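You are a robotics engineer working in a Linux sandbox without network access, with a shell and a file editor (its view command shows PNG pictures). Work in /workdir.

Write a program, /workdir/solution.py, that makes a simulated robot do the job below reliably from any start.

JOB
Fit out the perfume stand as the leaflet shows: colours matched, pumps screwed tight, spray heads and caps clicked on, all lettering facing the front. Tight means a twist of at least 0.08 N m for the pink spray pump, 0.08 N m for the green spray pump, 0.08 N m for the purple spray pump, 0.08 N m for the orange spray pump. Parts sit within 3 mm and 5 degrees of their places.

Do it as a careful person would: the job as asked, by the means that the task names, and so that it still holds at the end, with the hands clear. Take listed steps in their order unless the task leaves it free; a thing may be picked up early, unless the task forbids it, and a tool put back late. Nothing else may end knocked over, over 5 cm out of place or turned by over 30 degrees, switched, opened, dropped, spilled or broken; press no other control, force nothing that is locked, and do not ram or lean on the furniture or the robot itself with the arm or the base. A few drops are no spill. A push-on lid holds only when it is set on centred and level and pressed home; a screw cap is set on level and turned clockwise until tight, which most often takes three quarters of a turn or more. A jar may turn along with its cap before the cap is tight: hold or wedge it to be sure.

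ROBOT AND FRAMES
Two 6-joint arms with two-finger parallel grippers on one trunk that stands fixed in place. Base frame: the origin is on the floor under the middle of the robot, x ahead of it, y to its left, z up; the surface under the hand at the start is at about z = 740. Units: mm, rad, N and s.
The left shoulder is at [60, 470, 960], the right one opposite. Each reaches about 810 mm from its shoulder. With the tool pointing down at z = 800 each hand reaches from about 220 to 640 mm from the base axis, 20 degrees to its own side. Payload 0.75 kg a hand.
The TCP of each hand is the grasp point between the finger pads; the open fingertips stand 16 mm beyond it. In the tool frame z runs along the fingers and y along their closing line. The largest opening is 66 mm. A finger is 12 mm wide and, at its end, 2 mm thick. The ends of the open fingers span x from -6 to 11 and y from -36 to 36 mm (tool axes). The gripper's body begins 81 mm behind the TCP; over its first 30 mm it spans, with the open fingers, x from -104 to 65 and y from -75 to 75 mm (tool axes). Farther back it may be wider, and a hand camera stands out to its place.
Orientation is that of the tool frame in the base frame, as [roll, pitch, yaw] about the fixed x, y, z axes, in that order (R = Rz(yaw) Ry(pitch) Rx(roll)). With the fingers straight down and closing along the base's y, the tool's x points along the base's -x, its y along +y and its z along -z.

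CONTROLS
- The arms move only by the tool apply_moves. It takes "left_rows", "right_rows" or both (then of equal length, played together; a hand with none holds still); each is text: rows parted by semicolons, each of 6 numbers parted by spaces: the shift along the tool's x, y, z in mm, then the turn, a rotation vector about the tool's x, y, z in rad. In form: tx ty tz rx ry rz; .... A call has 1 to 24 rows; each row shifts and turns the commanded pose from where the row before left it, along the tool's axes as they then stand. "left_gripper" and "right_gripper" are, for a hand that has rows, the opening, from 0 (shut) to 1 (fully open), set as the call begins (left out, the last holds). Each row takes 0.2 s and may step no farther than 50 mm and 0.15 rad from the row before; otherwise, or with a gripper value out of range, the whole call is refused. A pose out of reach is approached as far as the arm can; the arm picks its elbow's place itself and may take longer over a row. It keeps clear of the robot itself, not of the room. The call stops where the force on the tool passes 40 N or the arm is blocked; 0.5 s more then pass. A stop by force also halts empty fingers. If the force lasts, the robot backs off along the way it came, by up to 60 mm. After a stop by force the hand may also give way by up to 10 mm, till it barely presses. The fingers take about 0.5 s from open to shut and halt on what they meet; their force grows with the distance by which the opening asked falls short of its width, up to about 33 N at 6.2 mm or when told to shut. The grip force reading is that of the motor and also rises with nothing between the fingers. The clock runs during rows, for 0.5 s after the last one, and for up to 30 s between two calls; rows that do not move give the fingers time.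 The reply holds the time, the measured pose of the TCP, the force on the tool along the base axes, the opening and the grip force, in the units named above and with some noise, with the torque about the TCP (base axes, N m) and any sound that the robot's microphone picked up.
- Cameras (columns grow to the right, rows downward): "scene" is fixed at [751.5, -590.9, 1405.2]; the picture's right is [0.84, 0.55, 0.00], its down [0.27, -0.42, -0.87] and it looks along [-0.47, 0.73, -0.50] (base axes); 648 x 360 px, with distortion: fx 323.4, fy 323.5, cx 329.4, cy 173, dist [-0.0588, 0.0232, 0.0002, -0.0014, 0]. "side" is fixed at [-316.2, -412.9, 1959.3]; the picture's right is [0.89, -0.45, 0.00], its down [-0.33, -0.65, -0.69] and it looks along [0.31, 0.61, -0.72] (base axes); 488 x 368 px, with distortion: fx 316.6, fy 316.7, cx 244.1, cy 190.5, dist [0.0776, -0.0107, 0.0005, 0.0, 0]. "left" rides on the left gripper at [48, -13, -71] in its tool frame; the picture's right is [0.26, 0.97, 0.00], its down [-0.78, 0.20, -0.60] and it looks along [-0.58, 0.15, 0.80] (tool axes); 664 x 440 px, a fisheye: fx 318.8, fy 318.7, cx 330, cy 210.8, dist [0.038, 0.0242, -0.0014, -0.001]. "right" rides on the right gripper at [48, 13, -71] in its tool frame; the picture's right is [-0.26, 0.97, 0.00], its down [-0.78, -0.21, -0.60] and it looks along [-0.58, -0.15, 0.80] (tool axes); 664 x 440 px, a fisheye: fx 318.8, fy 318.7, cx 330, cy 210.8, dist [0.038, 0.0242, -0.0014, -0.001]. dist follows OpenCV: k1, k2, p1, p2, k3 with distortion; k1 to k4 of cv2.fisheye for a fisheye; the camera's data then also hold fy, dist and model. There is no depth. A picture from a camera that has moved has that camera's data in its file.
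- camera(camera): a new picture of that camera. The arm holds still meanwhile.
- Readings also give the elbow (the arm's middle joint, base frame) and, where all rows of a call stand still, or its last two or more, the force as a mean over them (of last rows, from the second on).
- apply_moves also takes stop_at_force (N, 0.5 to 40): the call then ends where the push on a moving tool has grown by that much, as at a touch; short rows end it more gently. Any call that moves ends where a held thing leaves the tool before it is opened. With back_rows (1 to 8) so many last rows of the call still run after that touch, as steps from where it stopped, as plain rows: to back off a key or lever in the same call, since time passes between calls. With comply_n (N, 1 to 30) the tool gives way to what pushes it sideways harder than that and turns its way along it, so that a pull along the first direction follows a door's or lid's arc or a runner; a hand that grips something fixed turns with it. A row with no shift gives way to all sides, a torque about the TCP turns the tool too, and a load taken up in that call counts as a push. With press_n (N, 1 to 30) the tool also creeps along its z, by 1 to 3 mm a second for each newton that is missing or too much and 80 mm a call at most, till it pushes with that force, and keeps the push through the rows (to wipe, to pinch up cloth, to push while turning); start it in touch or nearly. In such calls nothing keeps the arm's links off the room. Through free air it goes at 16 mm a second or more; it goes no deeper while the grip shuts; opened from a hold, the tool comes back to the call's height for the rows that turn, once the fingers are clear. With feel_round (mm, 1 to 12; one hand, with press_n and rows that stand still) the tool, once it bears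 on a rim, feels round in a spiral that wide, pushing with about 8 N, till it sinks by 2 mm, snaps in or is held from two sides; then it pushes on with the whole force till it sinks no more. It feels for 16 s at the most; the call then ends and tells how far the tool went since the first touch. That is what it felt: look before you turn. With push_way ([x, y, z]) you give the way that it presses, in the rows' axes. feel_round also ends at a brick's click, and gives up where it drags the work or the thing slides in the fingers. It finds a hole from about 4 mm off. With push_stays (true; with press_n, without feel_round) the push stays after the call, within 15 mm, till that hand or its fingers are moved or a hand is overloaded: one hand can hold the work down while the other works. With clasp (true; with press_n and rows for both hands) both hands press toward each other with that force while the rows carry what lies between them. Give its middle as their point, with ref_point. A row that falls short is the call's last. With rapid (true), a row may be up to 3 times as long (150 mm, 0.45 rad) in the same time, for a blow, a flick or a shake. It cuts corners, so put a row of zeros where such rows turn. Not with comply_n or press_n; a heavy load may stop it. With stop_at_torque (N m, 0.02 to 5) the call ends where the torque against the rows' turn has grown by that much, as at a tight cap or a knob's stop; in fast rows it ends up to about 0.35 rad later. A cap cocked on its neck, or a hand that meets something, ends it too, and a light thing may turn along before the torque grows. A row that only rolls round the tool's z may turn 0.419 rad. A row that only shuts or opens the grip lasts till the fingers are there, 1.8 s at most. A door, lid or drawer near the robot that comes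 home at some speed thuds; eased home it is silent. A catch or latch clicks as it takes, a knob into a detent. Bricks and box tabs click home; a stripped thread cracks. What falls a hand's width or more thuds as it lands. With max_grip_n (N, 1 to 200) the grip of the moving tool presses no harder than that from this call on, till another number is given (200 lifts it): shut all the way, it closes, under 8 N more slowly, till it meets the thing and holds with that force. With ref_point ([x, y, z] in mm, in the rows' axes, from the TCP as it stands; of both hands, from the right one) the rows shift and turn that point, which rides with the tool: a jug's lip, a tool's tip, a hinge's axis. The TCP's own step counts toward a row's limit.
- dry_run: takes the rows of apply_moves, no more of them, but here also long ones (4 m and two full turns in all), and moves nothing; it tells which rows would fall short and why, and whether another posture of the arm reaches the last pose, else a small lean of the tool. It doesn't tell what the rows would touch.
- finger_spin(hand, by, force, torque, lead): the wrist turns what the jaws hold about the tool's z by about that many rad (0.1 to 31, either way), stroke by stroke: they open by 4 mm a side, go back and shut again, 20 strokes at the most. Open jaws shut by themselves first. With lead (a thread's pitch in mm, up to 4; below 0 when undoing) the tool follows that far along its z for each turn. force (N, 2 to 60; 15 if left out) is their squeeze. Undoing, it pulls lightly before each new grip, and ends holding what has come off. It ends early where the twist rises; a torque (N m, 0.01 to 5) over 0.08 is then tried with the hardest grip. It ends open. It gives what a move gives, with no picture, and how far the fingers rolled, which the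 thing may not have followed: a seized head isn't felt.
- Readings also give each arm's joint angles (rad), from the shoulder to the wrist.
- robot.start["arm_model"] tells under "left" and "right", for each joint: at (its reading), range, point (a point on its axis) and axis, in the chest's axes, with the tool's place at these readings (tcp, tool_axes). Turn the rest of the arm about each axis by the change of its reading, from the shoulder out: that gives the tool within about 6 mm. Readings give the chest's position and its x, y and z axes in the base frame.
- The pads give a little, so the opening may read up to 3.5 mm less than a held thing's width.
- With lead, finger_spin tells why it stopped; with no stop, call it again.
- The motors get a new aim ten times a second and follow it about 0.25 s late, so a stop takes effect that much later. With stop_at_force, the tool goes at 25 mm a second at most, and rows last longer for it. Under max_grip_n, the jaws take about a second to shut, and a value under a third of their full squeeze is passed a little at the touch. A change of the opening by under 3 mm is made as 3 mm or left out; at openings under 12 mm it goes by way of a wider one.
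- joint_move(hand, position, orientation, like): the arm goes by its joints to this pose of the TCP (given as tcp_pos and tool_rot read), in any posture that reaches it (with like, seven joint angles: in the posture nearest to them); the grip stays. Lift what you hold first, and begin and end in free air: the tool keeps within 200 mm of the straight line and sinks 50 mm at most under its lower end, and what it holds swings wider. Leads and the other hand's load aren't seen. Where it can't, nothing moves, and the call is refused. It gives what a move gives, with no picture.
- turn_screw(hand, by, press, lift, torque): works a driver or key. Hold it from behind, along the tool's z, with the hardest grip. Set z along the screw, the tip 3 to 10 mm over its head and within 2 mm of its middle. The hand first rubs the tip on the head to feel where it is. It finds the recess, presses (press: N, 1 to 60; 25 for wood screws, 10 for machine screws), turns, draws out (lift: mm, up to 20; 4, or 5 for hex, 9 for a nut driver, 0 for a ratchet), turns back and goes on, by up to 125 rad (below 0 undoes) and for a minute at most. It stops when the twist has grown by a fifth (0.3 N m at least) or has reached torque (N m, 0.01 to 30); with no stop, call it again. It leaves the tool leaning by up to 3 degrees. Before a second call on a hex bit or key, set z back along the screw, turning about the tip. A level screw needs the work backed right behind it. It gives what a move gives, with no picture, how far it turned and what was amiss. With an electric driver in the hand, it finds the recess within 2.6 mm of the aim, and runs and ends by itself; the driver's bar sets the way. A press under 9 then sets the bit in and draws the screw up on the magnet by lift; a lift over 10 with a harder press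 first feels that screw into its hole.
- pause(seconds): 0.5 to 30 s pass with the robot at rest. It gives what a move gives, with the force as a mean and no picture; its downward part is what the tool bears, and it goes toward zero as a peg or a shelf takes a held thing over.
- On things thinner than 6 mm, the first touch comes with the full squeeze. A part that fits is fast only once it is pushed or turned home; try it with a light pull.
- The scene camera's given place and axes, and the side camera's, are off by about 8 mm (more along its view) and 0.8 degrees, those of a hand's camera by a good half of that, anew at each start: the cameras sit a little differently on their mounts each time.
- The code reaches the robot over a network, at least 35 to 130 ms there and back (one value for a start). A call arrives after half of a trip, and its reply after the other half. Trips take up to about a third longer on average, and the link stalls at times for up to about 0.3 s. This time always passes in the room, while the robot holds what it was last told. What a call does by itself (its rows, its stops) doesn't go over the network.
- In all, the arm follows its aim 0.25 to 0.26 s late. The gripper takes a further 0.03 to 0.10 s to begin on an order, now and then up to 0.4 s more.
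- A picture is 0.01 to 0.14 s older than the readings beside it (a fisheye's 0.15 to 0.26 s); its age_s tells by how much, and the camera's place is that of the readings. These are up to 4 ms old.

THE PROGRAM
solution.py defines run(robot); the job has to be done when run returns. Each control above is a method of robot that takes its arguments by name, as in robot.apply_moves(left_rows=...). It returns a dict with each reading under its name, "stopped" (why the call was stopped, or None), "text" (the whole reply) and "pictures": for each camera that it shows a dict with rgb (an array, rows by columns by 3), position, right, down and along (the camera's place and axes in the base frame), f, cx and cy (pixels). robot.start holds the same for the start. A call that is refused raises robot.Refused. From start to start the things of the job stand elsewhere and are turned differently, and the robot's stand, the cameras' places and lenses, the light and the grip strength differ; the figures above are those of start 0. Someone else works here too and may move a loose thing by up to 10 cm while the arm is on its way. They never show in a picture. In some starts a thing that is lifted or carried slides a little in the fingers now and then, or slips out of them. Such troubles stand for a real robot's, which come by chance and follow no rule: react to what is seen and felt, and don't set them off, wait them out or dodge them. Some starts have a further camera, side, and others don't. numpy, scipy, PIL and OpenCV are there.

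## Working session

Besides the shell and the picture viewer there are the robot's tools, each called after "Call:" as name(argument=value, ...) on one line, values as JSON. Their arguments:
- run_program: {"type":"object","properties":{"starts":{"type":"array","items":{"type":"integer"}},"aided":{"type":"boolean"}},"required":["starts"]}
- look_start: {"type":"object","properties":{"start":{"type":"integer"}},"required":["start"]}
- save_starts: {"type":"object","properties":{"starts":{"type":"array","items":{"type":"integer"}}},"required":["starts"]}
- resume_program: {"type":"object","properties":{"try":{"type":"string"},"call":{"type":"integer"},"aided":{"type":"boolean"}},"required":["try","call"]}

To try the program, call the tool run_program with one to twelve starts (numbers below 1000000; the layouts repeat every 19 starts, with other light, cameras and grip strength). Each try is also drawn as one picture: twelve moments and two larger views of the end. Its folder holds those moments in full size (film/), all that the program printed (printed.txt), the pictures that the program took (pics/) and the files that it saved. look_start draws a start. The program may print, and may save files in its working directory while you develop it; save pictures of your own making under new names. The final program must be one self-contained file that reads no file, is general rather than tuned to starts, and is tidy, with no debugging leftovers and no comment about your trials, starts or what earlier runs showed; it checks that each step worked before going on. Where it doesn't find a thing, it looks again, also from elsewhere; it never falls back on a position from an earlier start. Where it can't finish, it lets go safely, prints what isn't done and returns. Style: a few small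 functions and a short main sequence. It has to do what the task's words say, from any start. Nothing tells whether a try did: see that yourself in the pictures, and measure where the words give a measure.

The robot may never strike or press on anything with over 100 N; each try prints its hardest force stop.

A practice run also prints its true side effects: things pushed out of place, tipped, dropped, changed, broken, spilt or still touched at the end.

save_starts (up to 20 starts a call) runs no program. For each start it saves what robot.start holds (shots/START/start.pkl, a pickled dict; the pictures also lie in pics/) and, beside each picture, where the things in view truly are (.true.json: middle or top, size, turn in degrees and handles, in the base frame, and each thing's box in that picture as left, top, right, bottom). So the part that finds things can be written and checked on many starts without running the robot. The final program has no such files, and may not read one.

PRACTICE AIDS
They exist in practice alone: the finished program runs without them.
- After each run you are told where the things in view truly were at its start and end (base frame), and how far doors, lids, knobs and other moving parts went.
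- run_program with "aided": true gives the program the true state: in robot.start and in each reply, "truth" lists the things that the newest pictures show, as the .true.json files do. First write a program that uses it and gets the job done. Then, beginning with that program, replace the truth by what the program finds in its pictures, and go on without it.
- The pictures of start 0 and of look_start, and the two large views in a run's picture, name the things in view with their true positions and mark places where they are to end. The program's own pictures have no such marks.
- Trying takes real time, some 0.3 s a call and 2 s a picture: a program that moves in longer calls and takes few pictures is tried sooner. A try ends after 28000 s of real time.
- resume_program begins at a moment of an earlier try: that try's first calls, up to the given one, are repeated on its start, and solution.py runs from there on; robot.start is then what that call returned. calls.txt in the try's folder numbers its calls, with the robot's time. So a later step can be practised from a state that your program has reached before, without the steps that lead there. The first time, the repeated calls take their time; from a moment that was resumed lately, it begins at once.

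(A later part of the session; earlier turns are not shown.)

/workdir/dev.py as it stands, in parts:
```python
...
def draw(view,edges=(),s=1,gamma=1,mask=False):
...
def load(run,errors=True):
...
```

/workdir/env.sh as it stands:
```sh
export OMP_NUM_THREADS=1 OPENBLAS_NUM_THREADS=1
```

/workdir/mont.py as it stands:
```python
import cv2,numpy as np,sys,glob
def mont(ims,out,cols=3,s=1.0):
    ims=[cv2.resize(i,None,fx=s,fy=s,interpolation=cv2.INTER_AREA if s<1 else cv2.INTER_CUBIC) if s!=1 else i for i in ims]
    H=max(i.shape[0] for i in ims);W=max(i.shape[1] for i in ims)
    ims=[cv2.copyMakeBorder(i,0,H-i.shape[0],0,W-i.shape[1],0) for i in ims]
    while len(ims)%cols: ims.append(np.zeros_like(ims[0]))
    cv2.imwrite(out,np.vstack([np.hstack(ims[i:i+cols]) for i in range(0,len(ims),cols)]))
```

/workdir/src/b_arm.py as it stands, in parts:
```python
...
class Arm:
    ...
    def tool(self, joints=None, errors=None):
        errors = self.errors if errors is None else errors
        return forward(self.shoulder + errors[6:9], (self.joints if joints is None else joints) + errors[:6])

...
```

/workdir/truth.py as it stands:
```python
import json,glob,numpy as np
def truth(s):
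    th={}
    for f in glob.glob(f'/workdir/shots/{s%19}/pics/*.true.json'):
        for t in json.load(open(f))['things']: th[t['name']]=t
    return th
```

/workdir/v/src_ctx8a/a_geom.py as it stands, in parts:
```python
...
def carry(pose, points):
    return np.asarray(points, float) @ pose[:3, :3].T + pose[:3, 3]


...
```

```bash
cd /workdir && for s in 76 77 82; do echo == $s; sed -n '/SURVEYED/,$p' runs/021_start$s/trace.txt | grep -v -E ' (lead|stand) ' | cut -c1-210; done
```

```text
== 76
c59 t107 v28 SURVEYED 31 cpu 31.97
c59 t107 v28 plan 3.80
c59 t107 v28 TRANSFER gold plate left lean [15.  4.] True [422.62 100.04 753.71]
c64 t145 v30 locate gold plate [-0.35 -0.36 -1.5 ] [-0.01 -0.04 -0.26] 1.61
c67 t149 v30 glide [ -1.64  -1.07 -10.13] [ 0.6  -0.87 -0.59]
c68 t150 v30 glide [-1.5   1.88 -7.33] [0.49 0.29 0.12]
c69 t152 v30 grip 2.20 25.60
c75 t163 v32 hold gold plate [-0.17  1.07  3.33] [-6.56 -4.9  -0.63] [0.98] 196 2.20
c77 t165 v33 hold gold plate [-0.01  0.08  0.29] [-0.53 -0.2  -0.16] [1.] 98 2.20
c79 t168 v33 glide [ -0.36   0.42 -10.26] [ 0.97 -0.96 -0.59]
c80 t169 v33 glide [-0.39  0.88 -3.82] [ 1.58 -1.77  3.11]
c81 t170 v33 glide [-0.05  0.22  0.89] [0.29 0.48 0.54]
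c82 t174 v33 wagged [-0.   -0.48 17.12]
c85 t177 v33 twists (-0.01 -0.03 0.02)
c91 t183 v35 hold gold plate [-0.   -0.    0.03] [-0.04  0.76  0.15] [1.] 196 2.20
c93 t185 v36 hold gold plate [-0.    0.01  0.07] [-0.07  0.38 -0.05] [1.] 98 2.20
c95 t187 v36 glide [ 0.32  1.2  -4.63] [-2.37  1.61 -4.35]
c96 t188 v36 glide [ 2.49 -1.82 -1.61] [ 2.27 -1.41  5.52]
c97 t190 v36 glide [-3.31 -1.09 -1.94] [ 0.71  0.04 -0.03]
c98 t193 v36 wagged [-1.04  1.46 16.26]
c101 t197 v36 twists (0.03 -0.07 0.03)
c107 t202 v38 hold gold plate [ 0.    0.01 -0.16] [ 0.09  0.73 -0.01] [1.] 197 2.20
c109 t203 v39 hold gold plate [-0.   -0.01  0.17] [-0.1   0.29 -0.07] [1.] 99 2.20
c111 t205 v39 glide [-2.87 -1.63 -7.3 ] [-0.25  0.43 -1.16]
c112 t206 v39 glide [-0.24  0.79 -7.25] [-0.51  0.36 -0.55]
c113 t210 v39 wagged [-1.18 -1.12 13.81]
c116 t214 v39 twists (0.05 -0.04 0.09)
c122 t219 v41 hold gold plate [-0.    0.02 -0.04] [-0.07  0.9   0.17] [1.] 196 2.20
c124 t221 v42 hold gold plate [-0.   -0.01  0.07] [-0.02  0.36 -0.04] [1.] 99 2.20
c126 t223 v42 glide [ 1.2   0.31 -7.19] [-1.62  1.15 -2.1 ]
c127 t224 v42 glide [ 2.49 -2.1  -2.92] [ 2.89 -1.91  0.67]
c128 t225 v42 glide [-2.4  -1.08  8.64] [-2.68  2.97 -3.71]
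c134 t231 v44 hold gold plate [ 0.   -0.02 -0.16] [0.23 0.58 0.01] [0.96] 199 2.20
c136 t232 v45 hold gold plate [-0.01  0.01  0.2 ] [-0.19 -0.03 -0.04] [1.] 99 2.20
c138 t234 v45 glide [-2.03  1.43 -6.25] [-0.14 -0.32 -1.46]
c139 t235 v45 glide [-0.05  1.43 -6.29] [-0.72  1.31 -1.86]
c140 t236 v45 glide [-0.79 -3.13 -2.11] [-0.46  1.11 -1.56]
c141 t240 v45 wagged [ 0.64 -2.   16.01]
c144 t243 v45 twists (0.11 -0.03 -0.02)
c145 t244 v45 glide [ 3.05  4.27 13.69] [-0.2  -0.34  5.14]
c146 t246 v45 glide [ -3.08  -0.47 -26.4 ] [ 0.66 -0.82  2.17]
c147 t247 v45 push 3 4.94 (-1.20 3.20 16.10) 0
c153 t253 v47 hold gold plate [-0.    0.05 -0.1 ] [-0.23  2.76  0.6 ] [0.95] 198 2.20
c155 t255 v48 hold gold plate [-0.   -0.03  0.24] [-0.1   0.57 -0.  ] [0.97] 99 2.20
c157 t257 v48 glide [ 3.65 -2.58 -2.35] [ 1.19 -1.43  4.13]
c158 t258 v48 glide [ -2.3    2.81 -11.48] [ 1.39 -1.04  0.45]
c159 t259 v48 glide [-1.79 -1.2   3.98] [-1.49  1.75 -1.64]
c160 t262 v48 wagged [-0.22  2.47 11.44]
c163 t266 v48 twists (-0.02 -0.03 0.05)
c169 t273 v50 hold gold plate [ 0.    0.02 -0.27] [ 0.16  0.65 -0.15] [0.97] 202 2.20
c171 t274 v51 hold gold plate [-0.01  0.01  0.32] [-0.28  0.17 -0.08] [1.] 100 2.20
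c173 t276 v51 glide [-1.97  2.88 -5.21] [-0.45 -0.21  0.31]
c174 t278 v51 glide [ -0.86   1.46 -10.23] [ 0.56 -1.35  1.82]
c175 t279 v51 glide [-0.19  1.   -0.88] [-1.14  1.16 -1.88]
c176 t282 v51 wagged [ 2.84 -0.56 15.1 ]
c179 t286 v51 twists (0.05 -0.07 0.04)
c180 t287 v51 glide [-4.05  1.24 16.83] [-1.68  1.72  0.33]
c181 t288 v51 glide [ -1.11   0.06 -26.99] [-1.08 -1.49  2.23]
c182 t290 v51 push 3 4.63 (-3.60 3.90 15.00) 0
c188 t296 v53 hold gold plate [ 0.    0.06 -0.37] [-0.01  1.99  0.34] [0.96] 202 2.20
c190 t298 v54 hold gold plate [-0.   -0.01  0.24] [-0.14  0.59 -0.03] [0.95] 102 2.20
c192 t300 v54 glide [-1.12  1.99 -9.67] [-0.53 -0.02  0.33]
c193 t301 v54 glide [-0.26  0.82 -8.32] [-0.61  0.39 -0.06]
c194 t306 v54 wagged [-0.74  2.6  11.02]
c197 t309 v54 twists (0.08 -0.05 0.02)
c198 t310 v54 glide [ 1.23  2.27 -0.97] [ 1.12  0.49 -1.26]
c199 t311 v54 glide [-1.14 -4.55 -4.92] [0.94 0.87 3.61]
c200 t312 v54 push 3 4.79 (-2.20 4.10 13.70) 0
c202 t315 v54 TROUBLE the gold plate does not go into its seat 
c206 t322 v55 hold gold plate [ 0.    0.   -0.19] [0.1  1.45 0.19] [0.84] 101 2.20
c208 t324 v55 glide [-1.44  1.3  -9.48] [ 0.49 -1.05 -0.13]
c209 t326 v55 glide [-1.52  1.47 -7.86] [ 0.14  1.13 -0.75]
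c210 t326 v55 glide [ 3.03 -4.35  1.9 ] [-1.04  0.74 -0.42]
c211 t330 v55 wagged [-0.88  1.16 12.61]
c214 t333 v55 twists (-0.02 -0.13 0.08)
c214 t333 v55 TROUBLE the gold plate does not go into its rest 
c219 t344 v56 hold gold plate [-0.01  0.04  0.05] [-0.16  0.24 -0.24] [0.82] 101 2.20
c221 t346 v56 glide [ -5.86   2.62 -13.13] [0.79 0.57 0.05]
c222 t347 v56 glide [-2.73 -1.54 -7.9 ] [ 0.21  0.56 -0.4 ]
c223 t351 v56 wagged [ 0.18 -0.92 13.22]
c226 t354 v56 twists (-0.01 -0.14 0.07)
c227 t355 v56 glide [-5.89 -0.63 -4.36] [ 0.26 -0.98  1.03]
c228 t357 v56 glide [-0.27  2.75 -9.05] [ 0.53 -0.44  0.33]
c229 t358 v56 push 3 1.80 (0.50 -2.60 22.40) 0
c232 t362 v56 plan 3.80
c232 t362 v56 TRANSFER gold plate left lean [9.89 1.  ] True [422.8   99.59 753.44]
c236 t366 v58 locate gold plate [-1.42  2.2  -4.55] [-0.02 -0.02  0.28] 0.00
c236 t366 v58 TROUBLE the gold plate is not where it was 
c251 t400 v63 identify gold plate None [ 0.42 -0.5 ]
c252 t405 v63 TIME UP
c252 t405 v63 END cpu 36.26 (pink bottle green bottle purple bottle orange bottle pink pump green pump purple pump orange pump pink head green head purple head orange head pink cap green cap purple cap orange c
== 77
c59 t102 v28 SURVEYED 38 cpu 29.92
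c59 t102 v28 plan 2.50
c59 t102 v28 TRANSFER gold plate left lean [ 0.02 11.  ] True [392.19 155.31 753.71]
c63 t133 v30 locate gold plate [-0.11 -1.49  0.46] [-0.01  0.09 -0.13] 2.03
c66 t137 v30 glide [ -8.53   0.89 -11.58] [1.26 0.33 0.16]
c67 t138 v30 glide [-2.5  -0.25 -8.  ] [ 0.43 -0.    0.02]
c68 t140 v30 grip 1.90 32.60
c73 t148 v32 hold gold plate [0.62 0.16 0.36] [0.09 0.08 0.06] [0.9] 70 1.90
c75 t149 v33 hold gold plate [-0.2   0.    0.03] [-0.08 -0.46 -0.03] [0.88] 34 1.90
c77 t151 v33 glide [ -6.92   4.32 -13.47] [-0.07  0.93 -0.26]
c78 t152 v33 glide [-0.85 -0.12 -7.69] [ 1.43 -0.33  0.74]
c79 t153 v33 glide [-1.19  0.1  -0.16] [-0.08 -0.86  0.52]
c80 t157 v33 wagged [-0.09 -1.01 14.47]
c83 t160 v33 twists (0.20 -0.30 0.06)
c84 t161 v33 glide [-4.25  0.46 -4.15] [0.61 1.26 0.57]
c85 t162 v33 glide [ -0.98   0.3  -10.23] [0.53 1.03 1.27]
c86 t164 v33 push 3 -0.04 (0.00 2.30 11.60) 0
c93 t172 v35 plate [0.86 0.69 0.71] ([-0.47 -0.48  0.18] [-0.06  0.35 -1.62] [-0.77 -1.72 -1.71]) 276 2.60
c93 t172 v35 TRUTH {'centre': [388.0, 150.0, 772.0], 'yaw': -108.0, 'tilt': 0} {'centre': [416.0, 142.0, 755.0], 'yaw': -108.0, 'tilt': 0}
c93 t172 v35 plan 4.30
c93 t172 v35 TRANSFER gold plate left lean [5. 6.] True [389.54 147.47 753.13]
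c98 t182 v37 locate gold plate [-0.26 -0.6   0.35] [-0.03 -0.11  0.36] 3.03
c101 t188 v37 glide [ 1.19  1.91 -7.05] [ 0.93 -0.2   2.01]
c102 t189 v37 glide [-3.11 -0.07 -9.92] [-0.89  0.41 -0.31]
c103 t191 v37 grip 2.20 29.30
c108 t197 v39 hold gold plate [-0.56  0.1  -0.41] [-0.42 -1.17 -0.14] [0.72] 68 2.20
c110 t198 v40 hold gold plate [ 0.    0.03 -0.14] [ 0.11  0.01 -0.  ] [0.62] 34 2.20
c112 t201 v40 glide [ 0.03  0.78 -9.48] [ 0.47  0.8  -0.68]
c113 t202 v40 glide [-2.7  -1.34 -7.28] [ 1.45 -0.55  1.62]
c114 t202 v40 glide [-1.49  0.59 -1.89] [ 0.68 -0.97  0.14]
c115 t206 v40 wagged [ 0.29  2.34 14.06]
c118 t210 v40 twists (0.15 -0.24 -0.01)
c119 t210 v40 glide [ 3.36 -1.5   0.14] [-0.71 -1.08  0.26]
c120 t212 v40 glide [-3.35  1.15 -9.94] [-0.08 -1.15  1.66]
c121 t213 v40 push 3 1.15 (-1.10 2.00 14.40) 0
c128 t222 v42 plate [0.92 0.78 0.74] ([0.27 0.06 0.79] [ 0.5   1.31 -0.88] [-0.13 -0.6  -0.91]) 278 3.00
c128 t222 v42 TRUTH {'centre': [388.0, 151.0, 772.0], 'yaw': -108.0, 'tilt': 0} {'centre': [415.0, 142.0, 755.0], 'yaw': -108.0, 'tilt': 0}
c128 t222 v42 plan 4.10
c128 t222 v42 TRANSFER gold plate left lean [10.  1.] True [391.99 156.09 752.93]
c133 t231 v44 locate gold plate [ 0.29 -0.18  0.73] [ 0.03  0.03 -0.2 ] 2.48
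c136 t236 v44 glide [-3.68 -2.05 -9.74] [ 1.37 -0.81 -0.99]
c137 t237 v44 glide [-2.38  1.46 -6.89] [-0.44 -0.15  0.16]
c138 t239 v44 grip 2.20 27.10
c143 t245 v46 hold gold plate [-0.28  0.09 -0.41] [-0.48  0.29  0.02] [0.81] 72 2.20
c145 t246 v47 hold gold plate [-0.08 -0.01  0.03] [ 0.02 -0.51 -0.05] [0.89] 35 2.20
c147 t249 v47 glide [ -7.56   2.13 -13.2 ] [ 2.77 -0.78  0.37]
c148 t250 v47 glide [-3.81  1.54 -8.2 ] [0.05 0.4  0.09]
c149 t254 v47 wagged [ 0.06 -0.9  15.66]
c152 t257 v47 twists (0.18 -0.19 0.02)
c153 t258 v47 glide [-5.55  0.75 -7.7 ] [ 0.4   0.89 -0.34]
c154 t259 v47 glide [ 0.53  1.15 -7.62] [ 0.33  0.99 -1.56]
c155 t260 v47 push 3 0.14 (5.10 -3.30 13.60) 0
c162 t268 v49 plate [0.89 0.76 0.74] ([-0.48 -0.52  0.76] [-0.3   0.03 -1.63] [-0.7  -1.42 -0.81]) 263 2.80
c162 t268 v49 TRUTH {'centre': [388.0, 150.0, 772.0], 'yaw': -108.0, 'tilt': 0} {'centre': [415.0, 142.0, 755.0], 'yaw': -108.0, 'tilt': 0}
c164 t275 v49 END cpu 32.63 (pink bottle green bottle purple bottle orange bottle pink pump green pump purple pump orange pump pink head green head purple head orange head pink cap green cap purple cap orange c
== 82
c59 t102 v28 SURVEYED 33 cpu 31.72
c59 t102 v28 plan 3.90
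c59 t102 v28 TRANSFER gold plate left lean [4.95 6.  ] True [318.62 -56.12 753.71]
c63 t135 v30 locate gold plate [-0.19  1.25  1.25] [-0.01  0.06  0.04] 1.78
c66 t140 v30 glide [ -2.8    0.83 -12.73] [-0.02  0.24 -0.25]
c67 t141 v30 glide [-0.84  0.57 -7.71] [ 0.25 -0.6  -0.03]
c68 t143 v30 grip 2.00 33.00
c74 t152 v32 hold gold plate [-1.13 -0.08 -0.79] [-0.52 -1.8  -0.06] [0.75] 64 2.00
c76 t153 v33 hold gold plate [ 0.86 -0.14  0.95] [ 0.38 -8.98 -0.06] [0.52 0.67 0.32 0.52 0.53 0.41 0.38 0.45 0.33] 35 2.00
c76 t153 v33 TROUBLE the left hand finds no free way 
c80 t160 v34 hold gold plate [-0.02 -0.22 -0.12] [ 0.52 11.93 -0.1 ] [0.52 0.4  0.52 0.49 0.36 0.46 0.45 0.36 0.5 ] 35 2.00
c82 t162 v35 hold gold plate [-0.21  0.08 -0.26] [-0.34  0.02  0.05] [0.44 0.32 0.27 0.31 0.29 0.27 0.12 0.36 0.27] 38 2.00
c84 t164 v35 glide [ -3.31   1.67 -12.44] [ 0.29  0.2  -0.21]
c85 t165 v35 glide [-1.02  0.81 -7.77] [0.15 0.23 1.08]
c86 t169 v35 wagged [ 0.74 -1.71 14.7 ]
c89 t173 v35 twists (0.26 -0.10 0.17)
c90 t174 v35 glide [-3.81  3.11 -5.84] [ 0.59  1.16 -0.32]
c91 t174 v35 glide [-0.99 -0.1  -7.67] [-0.09  0.4  -1.08]
c92 t176 v35 push 3 1.52 (3.60 -1.20 17.40) 0
c95 t180 v35 plan 4.30
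c95 t180 v35 TRANSFER gold plate left lean [9.95 1.  ] True [318.91 -56.1  752.63]
c100 t188 v37 locate gold plate [ 0.93 -3.92  1.32] [-0.    0.01  0.69] 1.52
c103 t192 v37 glide [  1.02   1.08 -10.82] [ 0.49 -0.56  0.28]
c104 t194 v37 glide [-2.43  0.58 -8.2 ] [-0.08 -0.8  -0.51]
c105 t196 v37 grip 2.00 32.70
c110 t204 v39 hold gold plate [-0.03  0.26  1.17] [-1.27 -2.3  -0.22] [0.48 0.39 0.33 0.39 0.4  0.35 0.39 0.4  0.37] 234 2.00
c112 t206 v40 hold gold plate [ 0.01 -0.16 -0.22] [0.49 1.03 0.32] [0.86] 113 2.00
c114 t208 v40 glide [ 1.92  3.95 -9.8 ] [-0.72 -1.85  1.8 ]
c115 t209 v40 glide [ -0.34   3.5  -11.88] [-0.31 -0.27 -0.52]
c116 t213 v40 wagged [ 0.07 -0.59 13.46]
c119 t216 v40 twists (0.23 -0.17 0.10)
c120 t217 v40 glide [ 1.1  -5.39  1.14] [ 0.15 -0.03  1.9 ]
c121 t218 v40 glide [  0.76   4.33 -12.34] [-0.08 -0.35  1.4 ]
c122 t219 v40 push 3 0.50 (-2.90 3.60 13.10) 0
c129 t228 v42 plate [0.72 0.74 0.74] ([ 0.41 -0.9   0.85] [ 0.01 -0.56 -0.53] [ 0.07 -0.98  0.49]) 167 2.25
c129 t228 v42 TRUTH {'centre': [324.0, -59.0, 772.0], 'yaw': -86.0, 'tilt': 0} {'centre': [353.0, -57.0, 755.0], 'yaw': -86.0, 'tilt': 0}
c129 t228 v42 plan 3.70
c129 t228 v42 TRANSFER gold plate right lean [5. 6.] True [319.1  -64.39 752.76]
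c134 t239 v44 locate gold plate [-0.01  0.25  1.  ] [-0.01 -0.03 -0.34] 2.57
c137 t244 v44 glide [ 0.49 -3.31 -9.54] [-0.24  0.64  0.5 ]
c138 t245 v44 glide [-0.41 -1.65 -8.46] [-0.6  -0.02 -0.09]
c139 t247 v44 grip 2.00 32.90
c140 t249 v44 TEXT stopped in row 7 (right hand): the held thing left the tool; the commanded pose is now the measured one stopped in row 7 (right hand): the held thing left the tool; the commanded pose is now 
c140 t249 v44 TROUBLE the right arm was stopped in row 7 (right hand): the held thing left the tool; the commanded pose is now the measured one 
c154 t275 v49 identify gold plate ([320.4  -68.73 762.16] [0. 0. 1.]) [ 0.24 -0.53]
c154 t275 v49 plan 4.60
c154 t275 v49 TRANSFER gold plate right lean [ 0.08 11.  ] True [319.1  -64.39 752.76]
c158 t282 v51 locate gold plate [-1.51  1.11  5.44] [-0.01 -0.03 -0.57] 1.82
c161 t287 v51 glide [ -5.03   0.08 -11.66] [ 0.36  1.08 -1.24]
c162 t288 v51 glide [ 0.5  -3.11 -6.7 ] [-0.29 -0.    0.26]
c163 t290 v51 grip 2.10 29.50
c168 t296 v53 hold gold plate [-0.56 -0.56  0.21] [ 4.82 -4.39  1.2 ] [0.89] 230 2.10
c170 t297 v54 hold gold plate [-0.19  0.05 -0.58] [ 0.63 -1.39  0.03] [0.91] 116 2.10
c172 t300 v54 glide [ -0.87  -3.78 -11.8 ] [-0.17 -0.28 -0.54]
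c173 t301 v54 glide [-0.19 -0.91 -7.48] [ 0.82 -0.01 -0.43]
c174 t304 v54 wagged [ 1.54  2.81 16.31]
c177 t308 v54 twists (0.19 -0.09 0.02)
c178 t309 v54 glide [-4.1  -3.03 -6.05] [-1.67 -2.7  -0.87]
c179 t310 v54 glide [ 5.5   4.18 -6.17] [-1.31 -1.38  0.12]
c180 t311 v54 push 3 -0.66 (-3.30 -3.90 10.40) 0
c187 t318 v56 plate [0.77 0.73 0.47] ([0.08 0.9  0.37] [-0.    0.71 -0.8 ] [ 0.55  0.46 -0.41]) 136 1.09
c187 t318 v56 TRUTH {'centre': [324.0, -58.0, 772.0], 'yaw': -86.0, 'tilt': 0} {'centre': [353.0, -57.0, 755.0], 'yaw': -86.0, 'tilt': 0}
c188 t324 v56 END cpu 35.97 (pink bottle green bottle purple bottle orange bottle pink pump green pump purple pump orange pump pink head green head purple head orange head pink cap green cap purple cap orange c
```

```bash
cd /workdir && for s in 78 79 80 86 87 88 90 91 94; do echo == $s; sed -n '/SURVEYED/,$p' runs/021_start$s/trace.txt | grep -E ' (twists|push|TROUBLE|plate|TRANSFER|TEXT) ' | grep -v -E 'hold|locate|identify'| cut -c1-110; done
```

```text
== 78
c59 t105 v28 TRANSFER gold plate left lean [30.03 19.  ] True [524.39  52.49 753.71]
c85 t172 v33 twists (0.11 -0.32 0.16)
c88 t176 v33 push 3 -2.31 (-10.40 9.00 7.70) 0
c95 t185 v35 plate [0.85 0.78 0.64] ([-0.01 -0.72  0.29] [ 0.09 -2.   -0.84] [ 0.27  0.24 -2.03]) 150 2.04
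c95 t185 v35 TRANSFER gold plate left lean [20.  9.] True [524.27  52.37 753.6 ]
c119 t218 v40 twists (0.15 -0.21 0.08)
c122 t221 v40 push 3 0.17 (13.20 -6.80 15.90) 0
c129 t230 v42 plate [0.71 0.73 0.65] ([ 0.19 -0.84  0.25] [ 0.24 -2.11 -0.2 ] [ 0.44 -0.02 -1.1 ]) 114 2.10
c129 t230 v42 TRANSFER gold plate left lean [20.  9.] True [524.24  52.27 753.37]
c157 t268 v47 twists (0.07 -0.16 0.08)
c160 t271 v47 push 3 -0.66 (13.80 -6.50 15.30) 0
c167 t280 v49 plate [0.68 0.63 0.67] ([-0.6  -0.84  1.13] [-0.4  -2.11  0.69] [-0.11  0.1  -0.28]) 117 1.80
== 79
c59 t101 v28 TRANSFER gold plate left lean [ 4.97 16.  ] True [295.26  -0.54 753.71]
c82 t162 v33 twists (0.17 -0.31 -0.08)
c85 t165 v33 push 3 -0.59 (1.70 -6.90 6.30) 0
c92 t174 v35 plate [0.8  0.78 0.4 ] ([-0.26  0.59  0.66] [-1.1   0.56 -0.05] [-1.2   0.53 -1.14]) 123 1.32
c92 t174 v35 TRANSFER gold plate right lean [5. 6.] True [295.24  -1.11 753.08]
c116 t212 v40 twists (0.13 -0.11 0.00)
c119 t215 v40 push 3 -0.13 (2.20 1.80 16.20) 0
c126 t223 v42 plate [0.9  0.74 0.72] ([-0.12  0.28  0.05] [ 0.57  1.43 -1.83] [-0.3  -0.52 -1.2 ]) 284 2.42
c126 t223 v42 TRANSFER gold plate right lean [5. 6.] True [295.53  -0.08 753.14]
c149 t254 v47 twists (0.18 -0.19 0.16)
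c152 t257 v47 push 3 0.12 (-1.60 -4.70 12.40) 0
c159 t264 v49 plate [0.89 0.78 0.74] ([0.   0.2  0.63] [ 0.6   1.41 -1.74] [-0.22 -0.49 -1.  ]) 277 2.28
== 80
c60 t107 v28 TRANSFER gold plate left lean [20.03  9.  ] True [293.29 -72.42 753.71]
c84 t168 v33 twists (0.23 -0.20 -0.03)
c87 t172 v33 push 3 1.41 (-1.20 8.60 15.50) 0
c94 t181 v35 plate [0.76 0.6  0.61] ([-0.45  0.75  0.36] [-0.73  0.87 -1.25] [-0.22  0.02 -0.88]) 255 1.52
c94 t181 v35 TRANSFER gold plate right lean [ 0. 11.] True [293.05 -74.26 752.29]
c118 t219 v40 twists (0.24 -0.16 0.08)
c121 t222 v40 push 3 0.95 (0.00 4.40 6.90) 0
c128 t231 v42 plate [0.92 0.58 0.88] ([-0.22 -0.93  1.  ] [-0.33 -0.63 -2.37] [-0.56 -1.41 -0.27]) 138 2.52
c128 t231 v42 TRANSFER gold plate right lean [15.  4.] True [293.19 -72.33 753.52]
c154 t264 v48 twists (0.19 -0.16 0.04)
c157 t268 v48 push 3 -0.75 (2.60 10.30 12.90) 0
c164 t276 v50 plate [0.83 0.67 0.83] ([-0.07 -1.12  1.25] [ 0.   -0.91 -2.5 ] [-0.32 -1.35  0.07]) 148 2.33
== 86
c59 t104 v28 TRANSFER gold plate left lean [14.95  4.  ] True [302.73  77.64 753.71]
c84 t173 v33 twists (0.10 -0.19 0.03)
c87 t176 v33 push 3 0.18 (1.10 2.50 11.30) 0
c94 t185 v35 plate [0.7  0.51 0.74] ([-0.39 -0.98  0.84] [-0.13 -0.77 -0.57] [-0.47 -1.23 -0.7 ]) 171 2.04
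c94 t185 v35 TRANSFER gold plate left lean [5. 6.] True [302.91  77.73 752.53]
c118 t221 v40 twists (0.13 -0.09 0.08)
c121 t225 v40 push 3 -1.22 (-1.30 4.10 9.40) 0
c128 t233 v42 plate [0.73 0.56 0.57] ([0.42 0.63 1.26] [ 1.19  1.01 -0.62] [-0.55 -0.2  -0.15]) 286 1.90
c128 t233 v42 TRANSFER gold plate left lean [5. 6.] True [301.9   76.92 753.32]
c154 t270 v48 twists (0.21 -0.23 0.02)
c157 t274 v48 push 3 -0.06 (3.20 -0.90 11.80) 0
c164 t283 v50 plate [0.71 0.53 0.69] ([-0.56 -0.36  0.52] [-0.14 -0.8  -1.62] [-0.67 -1.38 -0.31]) 148 2.53
== 87
c59 t100 v28 TRANSFER gold plate left lean [5. 6.] True [481.56 108.47 753.71]
c84 t166 v33 twists (0.16 -0.12 0.05)
c87 t170 v33 push 3 -0.91 (-1.10 1.30 11.70) 0
c94 t178 v35 plate [0.84 0.79 0.79] ([0.23 0.   1.21] [ 0.66 -1.3  -0.84] [ 0.18  0.77 -0.94]) 267 2.28
c94 t178 v35 TRANSFER gold plate left lean [15.  4.] True [481.73 107.48 752.84]
c99 t187 v37 TROUBLE things are not as they seemed 
c114 t216 v42 TRANSFER gold plate left lean [15.  4.] True [481.73 107.48 752.84]
c139 t252 v47 twists (0.18 -0.16 0.07)
c142 t255 v47 push 3 -0.87 (5.20 -3.80 11.40) 0
c149 t263 v49 plate [0.98 0.93 0.69] ([ 0.51 -0.81  0.69] [ 0.94 -1.67 -0.85] [ 0.56 -0.4  -2.23]) 150 2.51
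c149 t263 v49 TRANSFER gold plate left lean [ 0. 11.] True [480.92 108.88 753.  ]
c174 t300 v54 twists (0.15 -0.19 0.03)
c177 t304 v54 push 3 -3.16 (12.10 -10.50 11.60) 0
c184 t313 v56 plate [0.79 0.67 0.62] ([0.31 0.15 0.37] [ 0.54 -1.03 -1.37] [ 0.15  0.94 -1.35]) 257 2.08
== 88
c59 t101 v28 TRANSFER gold plate left lean [20.04  9.  ] True [381.47 -33.42 753.71]
c83 t167 v33 twists (0.14 -0.36 -0.10)
c86 t170 v33 push 3 -0.08 (6.70 -5.70 13.70) 0
c93 t179 v35 plate [0.93 0.84 0.83] ([-0.64 -0.83  1.7 ] [-0.39 -0.02 -1.84] [-0.57 -1.8   0.39]) 148 2.25
c93 t179 v35 TRANSFER gold plate right lean [5. 6.] True [379.66 -41.43 752.91]
c121 t221 v41 twists (0.23 -0.17 0.02)
c124 t224 v41 push 3 2.67 (8.40 5.60 15.70) 0
c131 t233 v43 plate [0.58 0.58 0.18] ([-0.19  0.66 -0.32] [ 0.18  1.32 -1.42] [ 0.32 -0.21 -1.25]) 132 1.70
c131 t233 v43 TRANSFER gold plate right lean [5. 6.] True [379.27 -42.1  752.82]
c156 t267 v49 twists (0.20 -0.15 0.14)
c159 t270 v49 push 3 -2.02 (-2.70 -1.20 6.80) 0
c166 t277 v51 plate [0.78 0.74 0.6 ] ([-0.05  1.26  0.68] [ 0.16  1.06 -1.13] [ 0.12  0.86 -2.11]) 170 1.77
== 90
c59 t101 v28 TRANSFER gold plate left lean [20.01  9.  ] True [421.9  -13.82 753.71]
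c85 t167 v34 twists (0.09 0.00 0.08)
c102 t188 v38 twists (0.17 -0.26 0.06)
c105 t192 v38 push 3 3.43 (7.30 -7.30 16.40) 0
c112 t200 v40 plate [0.64 0.6  0.63] ([0.95 0.37 1.08] [0.43 1.46 0.46] [0.98 0.52 0.4 ]) 150 1.69
c112 t200 v40 TRANSFER gold plate right lean [20.  9.] True [423.51 -21.75 753.13]
c136 t238 v45 twists (0.26 -0.08 0.10)
c139 t241 v45 push 3 -0.16 (4.40 0.90 13.70) 0
c146 t250 v47 plate [0.8  0.73 0.61] ([0.19 0.4  0.73] [ 0.04  0.18 -0.39] [-0.04  0.1  -1.03]) 162 1.83
c146 t250 v47 TRANSFER gold plate right lean [10.  1.] True [423.05 -22.53 752.04]
c169 t282 v52 twists (0.26 -0.17 0.13)
c172 t286 v52 push 3 0.44 (-4.30 -5.50 10.10) 0
c179 t294 v54 plate [0.65 0.68 0.52] ([0.33 0.65 0.63] [ 0.28  0.16 -0.08] [-0.09  0.53 -0.25]) 144 1.87
== 91
c55 t92 v26 TRANSFER gold plate left lean [ 0.08 11.  ] True [484.42 155.95 753.71]
c78 t149 v31 twists (0.17 -0.16 0.08)
c81 t153 v31 push 3 0.65 (-1.00 2.60 14.40) 0
c88 t162 v33 plate [0.82 0.67 0.64] ([0.16 0.86 1.27] [ 0.46  1.89 -1.17] [-0.13 -0.23 -1.47]) 285 2.62
c88 t162 v33 TRANSFER gold plate left lean [ 0. 11.] True [481.81 146.43 753.34]
c112 t197 v38 twists (0.24 -0.26 -0.07)
c115 t200 v38 push 3 0.38 (1.40 -2.90 12.80) 0
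c122 t209 v40 plate [0.81 0.65 0.68] ([0.39 0.06 1.62] [0.33 0.97 0.17] [ 0.14 -0.11 -0.33]) 295 2.76
c122 t209 v40 TRANSFER gold plate left lean [ 0. 11.] True [481.93 147.95 753.16]
c145 t240 v45 twists (0.20 -0.28 0.00)
c148 t243 v45 push 3 0.71 (-0.30 -3.20 12.10) 0
c155 t252 v47 plate [0.83 0.72 0.75] ([0.57 0.45 1.91] [0.2  0.04 0.45] [ 0.25 -0.04 -0.32]) 294 2.76
== 94
c60 t102 v28 TRANSFER gold plate left lean [20.  9.] True [360.84 -56.36 753.71]
c83 t161 v33 twists (0.35 -0.03 0.14)
c86 t165 v33 push 3 1.19 (-10.40 17.10 11.00) 0
c93 t173 v35 plate [0.96 0.79 0.68] ([ 1.16 -0.16  0.63] [ 1.13 -0.21 -0.6 ] [ 0.24 -0.03 -0.26]) 158 2.37
c93 t173 v35 TRANSFER gold plate right lean [15.  4.] True [367.62 -58.85 752.35]
c120 t218 v40 twists (0.28 -0.12 0.12)
c123 t221 v40 push 3 1.12 (5.10 2.60 6.80) 0
c130 t230 v42 plate [0.74 0.54 0.72] ([-0.63  0.47  0.42] [-0.1   1.16 -0.68] [-1.16  1.46 -0.6 ]) 144 2.02
c130 t230 v42 TRANSFER gold plate right lean [20.  9.] True [360.88 -56.46 752.83]
c155 t269 v47 twists (0.21 -0.31 0.01)
c158 t272 v47 push 3 -1.14 (0.50 11.00 9.90) 0
c165 t280 v49 plate [0.64 0.53 0.53] ([ 1.18  0.   -0.07] [ 1.19 -0.8  -0.91] [ 0.09 -0.42 -0.63]) 192 1.42
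```

```bash
cd /workdir && . ./env.sh && cat show.py && cat > t51.py <<'EOF'
from dev import *
D,arms,views=load('021_start76')
for i in (28,29,30,31,32,33,34,35):
    v=D['views'][i];print(i,v['side'],v['joints'],v['opening'],v['truth']['name plate'],v['poses']['gold plate'][0][:3,3])
    if v['held']:
        P=views[i].arm.tool(v['joints'])@v['hold'];print('    est centre',carry(P,11*Z),'tilt axes',P[2,:3],'tool',views[i].arm.tool(v['joints'])[:3,3],views[i].arm.tool(v['joints'])[2,:3])
ims=[cv2.resize(draw(views[i])[::-1,::-1],None,fx=1,fy=1) for i in (29,30,31,32)]
cv2.imwrite('v/a.png',np.vstack([np.hstack(ims[:2]),np.hstack(ims[2:])]))
EOF
timeout 200 python t51.py
```

```text
# show.py run part mm view... : crops round a part with its believed outline and the labels
from dev import *
PAL=np.array([(180,100,255),(0,200,0),(200,0,130),(0,128,255),(0,215,255),(140,180,210),(110,110,110),(255,255,255),(0,0,0)],'u1')
def loadw(run):
    D,arms,views=load(run)
    for a,w in zip(arms.values(),D['white']): a.white=w
    return D,arms,views
def tiles(D,views,name,mm,ids,size=300,pose=None):
    col,kind=name.split();p=Part(kind,col);ims=[];lab=[]
    for i in ids:
        v=views[i];d=D['views'][i]
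        P=pose if pose is not None else (v.arm.tool(v.joints)@d['hold'] if d['held']==name else d['poses'][name][0])
        if P is None: P=next(x['poses'][name][0] for x in D['views'][i::-1]+D['views'][i:] if x['poses'][name][0] is not None)
        p.pose=P
        im=draw(v,part_edges([v],col,p.pieces)(P,2),2)
        ims.append(crop(v,p.middle(),mm,size,im,2));cv2.putText(ims[-1],str(i),(3,14),0,.5,(0,0,255),1)
        v.labels_at(np.zeros(2));L=PAL[np.where(v.free>0,v.labels['all'],8)]
        lab.append(crop(v,p.middle(),mm,size,L))
    return np.vstack([np.hstack(ims),np.hstack(lab)])
if __name__=='__main__':
    rows=[]
    for spec in sys.argv[1:]:
        run,name,mm,ids=spec.split(':');D,arms,views=loadw(run);rows.append(tiles(D,views,name.replace('_',' '),float(mm),list(map(int,ids.split(',')))))
    W=max(r.shape[1] for r in rows)
    cv2.imwrite('v/show.png',np.vstack([np.pad(r,((0,0),(0,W-r.shape[1]),(0,0))) for r in rows]))
28 left [ 0.05 -0.03  2.55 -0.42  0.69 -1.12] 66.0 {'name': 'name plate', 'centre': [315.0, 358.0, 760.0], 'size': [120.0, 3.0, 22.0], 'yaw': -91.0, 'tilt': 0, 'foot_top_z': [749.0, 771.0]} [311.98 358.98 750.84]
29 left [ 0.03  0.1   2.34 -0.35  0.74 -1.21] 66.0 {'name': 'name plate', 'centre': [315.0, 358.0, 760.0], 'size': [120.0, 3.0, 22.0], 'yaw': -91.0, 'tilt': 0, 'foot_top_z': [749.0, 771.0]} [311.98 358.98 750.84]
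30 left [-0.81  1.    0.59  0.08  1.62  0.46] 2.2 {'name': 'name plate', 'centre': [452.0, 108.0, 845.0], 'size': [120.0, 3.0, 22.0], 'yaw': 109.0, 'tilt': 10, 'foot_top_z': [823.0, 867.0]} [311.63 358.62 749.34]
    est centre [450.62 109.71 845.08] tilt axes [-0.18 -0.01  0.98] tool [464.21  70.4  871.46] [ 0.09  0.01 -1.  ]
31 left [-0.88  0.86  0.76  0.06  1.58  0.38] 2.2 {'name': 'name plate', 'centre': [410.0, 93.0, 871.0], 'size': [120.0, 3.0, 22.0], 'yaw': 110.0, 'tilt': 11, 'foot_top_z': [849.0, 893.0]} [311.63 358.62 749.34]
    est centre [409.04  94.67 871.35] tilt axes [-0.19 -0.    0.98] tool [423.22  55.96 898.32] [ 0.07  0.   -1.  ]
32 left [-0.83  1.11  0.44 -0.01  1.77  0.45] 2.2 {'name': 'name plate', 'centre': [421.0, 100.0, 826.0], 'size': [120.0, 3.0, 22.0], 'yaw': 110.0, 'tilt': 9, 'foot_top_z': [808.0, 843.0]} [311.63 358.62 749.34]
    est centre [422.   100.76 819.59] tilt axes [-0.19  0.    0.98] tool [436.89  61.   849.5 ] [ 0.16 -0.12 -0.98]
33 left [-0.76  0.97  0.69  0.    1.66  0.52] 2.2 {'name': 'name plate', 'centre': [437.0, 137.0, 833.0], 'size': [120.0, 3.0, 22.0], 'yaw': 110.0, 'tilt': 8, 'foot_top_z': [817.0, 848.0]} [311.63 358.62 749.34]
    est centre [437.71 138.58 824.94] tilt axes [-0.19 -0.01  0.98] tool [452.73  98.97 855.3 ] [ 0.16 -0.12 -0.98]
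34 left [-0.85  1.01  0.53 -0.02  1.79  0.43] 2.2 {'name': 'name plate', 'centre': [402.0, 98.0, 861.0], 'size': [120.0, 3.0, 22.0], 'yaw': 109.0, 'tilt': 8, 'foot_top_z': [845.0, 876.0]} [311.63 358.62 749.34]
    est centre [402.48  98.3  852.71] tilt axes [-0.19  0.    0.98] tool [417.53  58.56 882.88] [ 0.16 -0.13 -0.98]
35 left [-0.82  1.1   0.47 -0.02  1.75  0.45] 2.2 {'name': 'name plate', 'centre': [422.0, 100.0, 828.0], 'size': [120.0, 3.0, 22.0], 'yaw': 110.0, 'tilt': 9, 'foot_top_z': [812.0, 845.0]} [311.63 358.62 749.34]
    est centre [422.97 100.87 820.86] tilt axes [-0.19 -0.    0.98] tool [437.97  61.39 851.24] [ 0.15 -0.12 -0.98]
```

View /workdir/v/a.png

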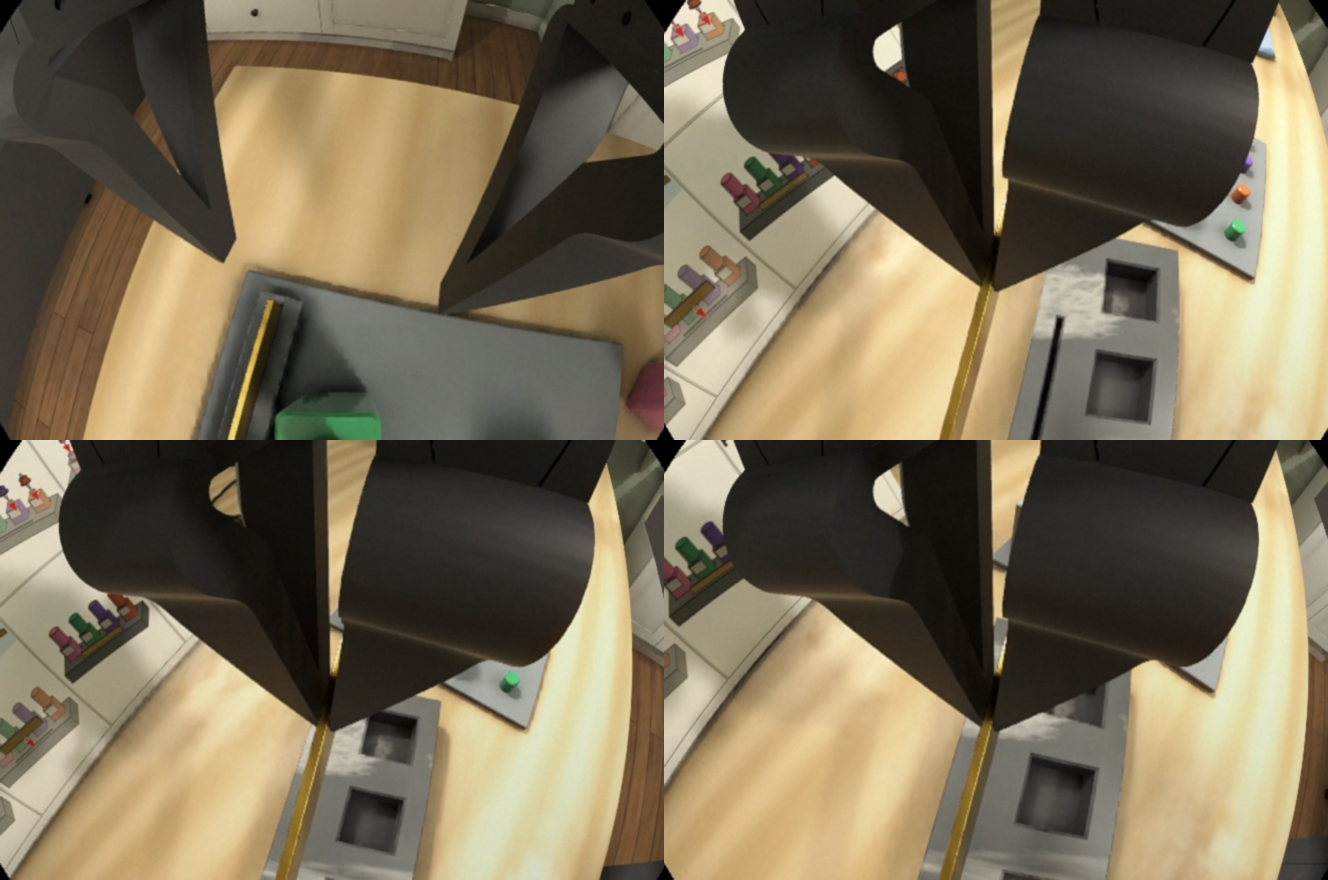

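```bash
cd /workdir && . ./env.sh && grep -h " hold " runs/020_*/trace.txt runs/01[3-9]_*/trace.txt | python -c "
import sys,re
import numpy as np
n=0
for l in sys.stdin:
    n+=1
    m=re.findall(r'\[([^\]]*)\]',l);a=np.array(m[0].split(),float);b=np.array(m[1].split(),float)
    if np.abs(a).max()>2.5 or np.abs(b).max()>4: print(l.strip()[:150])
print(n)
"; sed -n '/SURVEYED/,$p' runs/021_start90/trace.txt | head -32 | cut -c1-170
```

```text
c103 t202 v38 hold green bottle [-0.39  0.25  4.51] [0.23 1.52 0.45] [0.82] 398 31.30
c955 t1532 v270 hold green cap [ 0.12 -0.05  2.7 ] [-0.52 -0.34 -0.07] [0.99] 208 26.00
c970 t1547 v273 hold green cap [-0.31  0.12 -0.46] [ 0.61  6.73 -0.04] [0.98] 208 26.00
c75 t162 v31 hold pink bottle [-0.75  0.43  2.57] [-0.13 -2.5  -0.22] [0.75] 171 31.20
c130 t243 v43 hold green bottle [-3.31  0.56  0.46] [-0.   -1.04  0.6 ] [0.64] 390 31.50
c143 t256 v46 hold green bottle [-0.16 -0.16 -0.98] [0.26 4.23 0.33] [0.65] 390 31.50
c466 t724 v106 hold purple pump [ 0.01 -0.1   3.25] [-0.16  1.45  0.  ] [0.83] 332 18.50
c591 t853 v127 hold purple pump [-0.79 -0.07 -0.2 ] [ 0.19  4.44 -0.  ] [ 0.27  0.17  0.21  0.09  0.03  0.21 -0.03 -0.02 -0.01] 173 18.50
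c598 t861 v128 hold purple pump [-0.63 -0.14 -0.45] [ 0.1   4.16 -0.  ] [ 0.26  0.19  0.18  0.05 -0.03  0.   -0.04 -0.05 -0.02] 174 18.50
c626 t890 v132 hold purple pump [-1.08 -0.08 -0.88] [ 0.3   5.31 -0.01] [ 0.31  0.21  0.26 -0.03 -0.02 -0.04 -0.03 -0.02 -0.02] 173 18.50
c640 t904 v134 hold purple pump [-0.66 -0.08 -1.28] [ 0.29  4.13 -0.01] [ 0.29  0.22  0.2  -0.03 -0.04 -0.04 -0.03 -0.01 -0.  ] 174 18.50
c647 t912 v135 hold purple pump [-0.98 -0.09 -1.18] [ 0.19  4.14 -0.01] [ 0.29  0.22  0.23 -0.01 -0.03 -0.04 -0.03  0.02 -0.02] 173 18.50
c654 t919 v136 hold purple pump [-1.17 -0.08 -1.12] [0.18 5.06 0.  ] [ 0.34  0.19  0.24 -0.02 -0.03 -0.08 -0.03 -0.01 -0.01] 174 18.50
c661 t926 v137 hold purple pump [-1.06 -0.14 -1.  ] [ 0.14  5.97 -0.  ] [ 0.33  0.22  0.22 -0.02 -0.03 -0.04 -0.02 -0.01 -0.02] 174 18.50
c668 t933 v138 hold purple pump [-0.86 -0.12 -1.28] [ 0.16  5.19 -0.01] [ 0.29  0.18  0.22 -0.05 -0.01 -0.03 -0.02 -0.01 -0.01] 174 18.50
c675 t940 v139 hold purple pump [-0.92 -0.17 -1.13] [0.11 4.62 0.  ] [ 0.3   0.21  0.18 -0.06 -0.04 -0.05 -0.02 -0.04 -0.03] 174 18.50
c682 t948 v140 hold purple pump [-1.13 -0.16 -1.35] [ 0.28  5.83 -0.02] [ 0.34  0.2   0.23 -0.02  0.   -0.03 -0.03 -0.02 -0.02] 174 18.50
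c689 t955 v141 hold purple pump [-1.01 -0.13 -1.45] [ 0.27  5.66 -0.01] [ 0.35  0.2   0.22 -0.02  0.    0.01 -0.04  0.01 -0.01] 174 18.50
c696 t962 v142 hold purple pump [-0.77 -0.15 -1.72] [ 0.17  4.29 -0.  ] [ 0.29  0.21  0.18 -0.04 -0.02 -0.01 -0.03 -0.02 -0.01] 175 18.50
c710 t976 v144 hold purple pump [-0.81 -0.22 -1.71] [ 0.02  5.48 -0.  ] [ 0.32  0.21  0.2  -0.04 -0.   -0.01 -0.04 -0.02 -0.04] 173 18.50
c717 t983 v145 hold purple pump [-0.89 -0.25 -1.73] [ 0.02  5.01 -0.  ] [ 0.32  0.19  0.21 -0.05 -0.02 -0.02 -0.04 -0.02 -0.03] 174 18.50
c724 t990 v146 hold purple pump [-1.03 -0.22 -1.82] [ 0.12  5.53 -0.  ] [ 0.34  0.19  0.22 -0.03 -0.01 -0.   -0.02 -0.   -0.01] 175 18.50
c731 t998 v147 hold purple pump [-1.11 -0.23 -1.81] [ 0.15  5.11 -0.  ] [ 0.34  0.2   0.23 -0.01  0.01 -0.   -0.03 -0.    0.01] 174 18.50
c738 t1005 v148 hold purple pump [-0.97 -0.22 -1.84] [ 0.07  5.98 -0.01] [ 0.35  0.2   0.22 -0.02  0.02 -0.   -0.03  0.03 -0.01] 174 18.50
c745 t1012 v149 hold purple pump [-0.98 -0.21 -1.86] [0.08 5.17 0.  ] [ 0.34  0.21  0.23 -0.02  0.   -0.02 -0.03  0.01 -0.01] 174 18.50
c752 t1019 v150 hold purple pump [-0.96 -0.2  -1.86] [-0.06  4.67  0.01] [ 0.35  0.24  0.21 -0.04 -0.02 -0.02 -0.04 -0.03 -0.02] 175 18.50
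c759 t1026 v151 hold purple pump [-1.04 -0.21 -1.81] [-0.04  4.95  0.01] [ 0.34  0.23  0.21 -0.04 -0.02 -0.01 -0.02 -0.04 -0.01] 174 18.50
c766 t1033 v152 hold purple pump [-1.03 -0.22 -1.88] [-0.02  4.46  0.01] [ 0.31  0.17  0.19 -0.03 -0.04 -0.01 -0.04 -0.02 -0.04] 174 18.50
c294 t468 v79 hold pink pump [-1.31  0.72  4.05] [ 0.04 -0.43  0.23] [0.73] 188 18.50
c626 t976 v134 hold pink head [ 0.45 -0.08  2.81] [-0.04 -0.96 -0.01] [0.84] 25 11.80
c675 t1043 v144 hold green head [ 1.6  -0.09 -2.94] [-0.28  0.37  0.02] [0.85] 52 12.00
c986 t1586 v265 hold green cap [ 0.19 -0.11  7.37] [-0.4  -0.41  0.  ] [1.] 198 25.20
c1111 t1727 v292 hold orange cap [-0.32  0.   -0.31] [ 0.02  4.49 -0.02] [0.9] 184 25.00
339
c59 t101 v28 SURVEYED 42 cpu 32.77
c59 t101 v28 plan 3.90
c59 t101 v28 TRANSFER gold plate left lean [20.01  9.  ] True [421.9  -13.82 753.71]
c64 t140 v30 locate gold plate [ 0.46  0.46 -2.03] [-0.01 -0.09  0.34] 1.93
c66 t142 v30 lead [ 1.95 -0.76 18.1 ]
c67 t144 v30 glide [ -6.88   2.57 -12.76] [-0.07 -0.7  -0.32]
c68 t145 v30 glide [-0.43  2.2  -7.7 ] [-0.23 -0.08 -0.56]
c69 t147 v30 grip 2.10 25.80
c74 t154 v32 hold gold plate [-0.03  0.01  1.17] [-0.74  1.1   0.35] [0.66] 212 2.10
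c74 t154 v32 stand [-0.16  0.5  -0.64] [ 0.01 -0.01  0.  ] 0.96 83
c76 t156 v33 hold gold plate [ 0.05 -0.22 -2.54] [ 1.72  1.32 -0.3 ] [0.79] 107 2.10
c78 t157 v34 hold gold plate [ 0.21 -1.04 10.76] [ 0.28 -9.89  0.97] [0.5  0.39 0.4  0.39 0.39 0.39 0.41 0.61 0.25] 108 2.10
c79 t158 v34 lead [ 2.88 -1.35 18.39]
c80 t159 v34 glide [ -5.97   0.14 -17.93] [-0.25 -0.01  0.55]
c81 t160 v34 glide [ -2.94   3.15 -20.67] [ 0.06 -0.86  1.08]
c82 t164 v34 wagged [-1.17 -0.98 11.46]
c85 t167 v34 twists (0.09 0.00 0.08)
c91 t174 v36 hold gold plate [ 0.   1.7 -4.4] [-1.78  9.74 -0.85] [0.31 0.26 0.59 0.2  0.27 0.2  0.21 0.25 0.2 ] 213 2.10
c91 t174 v36 stand [0.   0.6  0.18] [ 0.01 -0.    0.05] 0.97 87
c93 t176 v37 hold gold plate [ 0.04 -0.08 -1.97] [ 1.19  0.97 -0.22] [0.66] 105 2.10
c95 t178 v38 hold gold plate [-0.01  0.15  0.62] [-0.62 -0.74 -0.04] [0.48 0.38 0.39 0.4  0.39 0.4  0.38 0.38 0.39] 107 2.10
c96 t179 v38 lead [ 2.36 -0.21 16.17]
c97 t180 v38 glide [-3.08 -1.54 -8.13] [ 1.5  -0.2   1.91]
c98 t181 v38 glide [-2.39  0.99 -9.86] [-0.05 -0.3  -0.5 ]
c99 t185 v38 wagged [ 1.12 -2.84 18.21]
c102 t188 v38 twists (0.17 -0.26 0.06)
c103 t189 v38 glide [-3.86  0.87 -7.83] [0.38 0.25 1.43]
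c104 t190 v38 glide [ -1.41   1.37 -12.12] [-0.2  -0.24  0.71]
c105 t192 v38 push 3 3.43 (7.30 -7.30 16.40) 0
c112 t200 v40 stand [ 0.05 -0.67 -0.11] [-0.    0.01 -0.03] 0.99 78
c112 t200 v40 plate [0.64 0.6  0.63] ([0.95 0.37 1.08] [0.43 1.46 0.46] [0.98 0.52 0.4 ]) 150 1.69
c112 t200 v40 TRUTH {'centre': [428.0, -15.0, 776.0], 'yaw': -79.0, 'tilt': 4} {'centre': [456.0, -11.0, 755.0], 'yaw': -79.0, 'tilt': 0}
```

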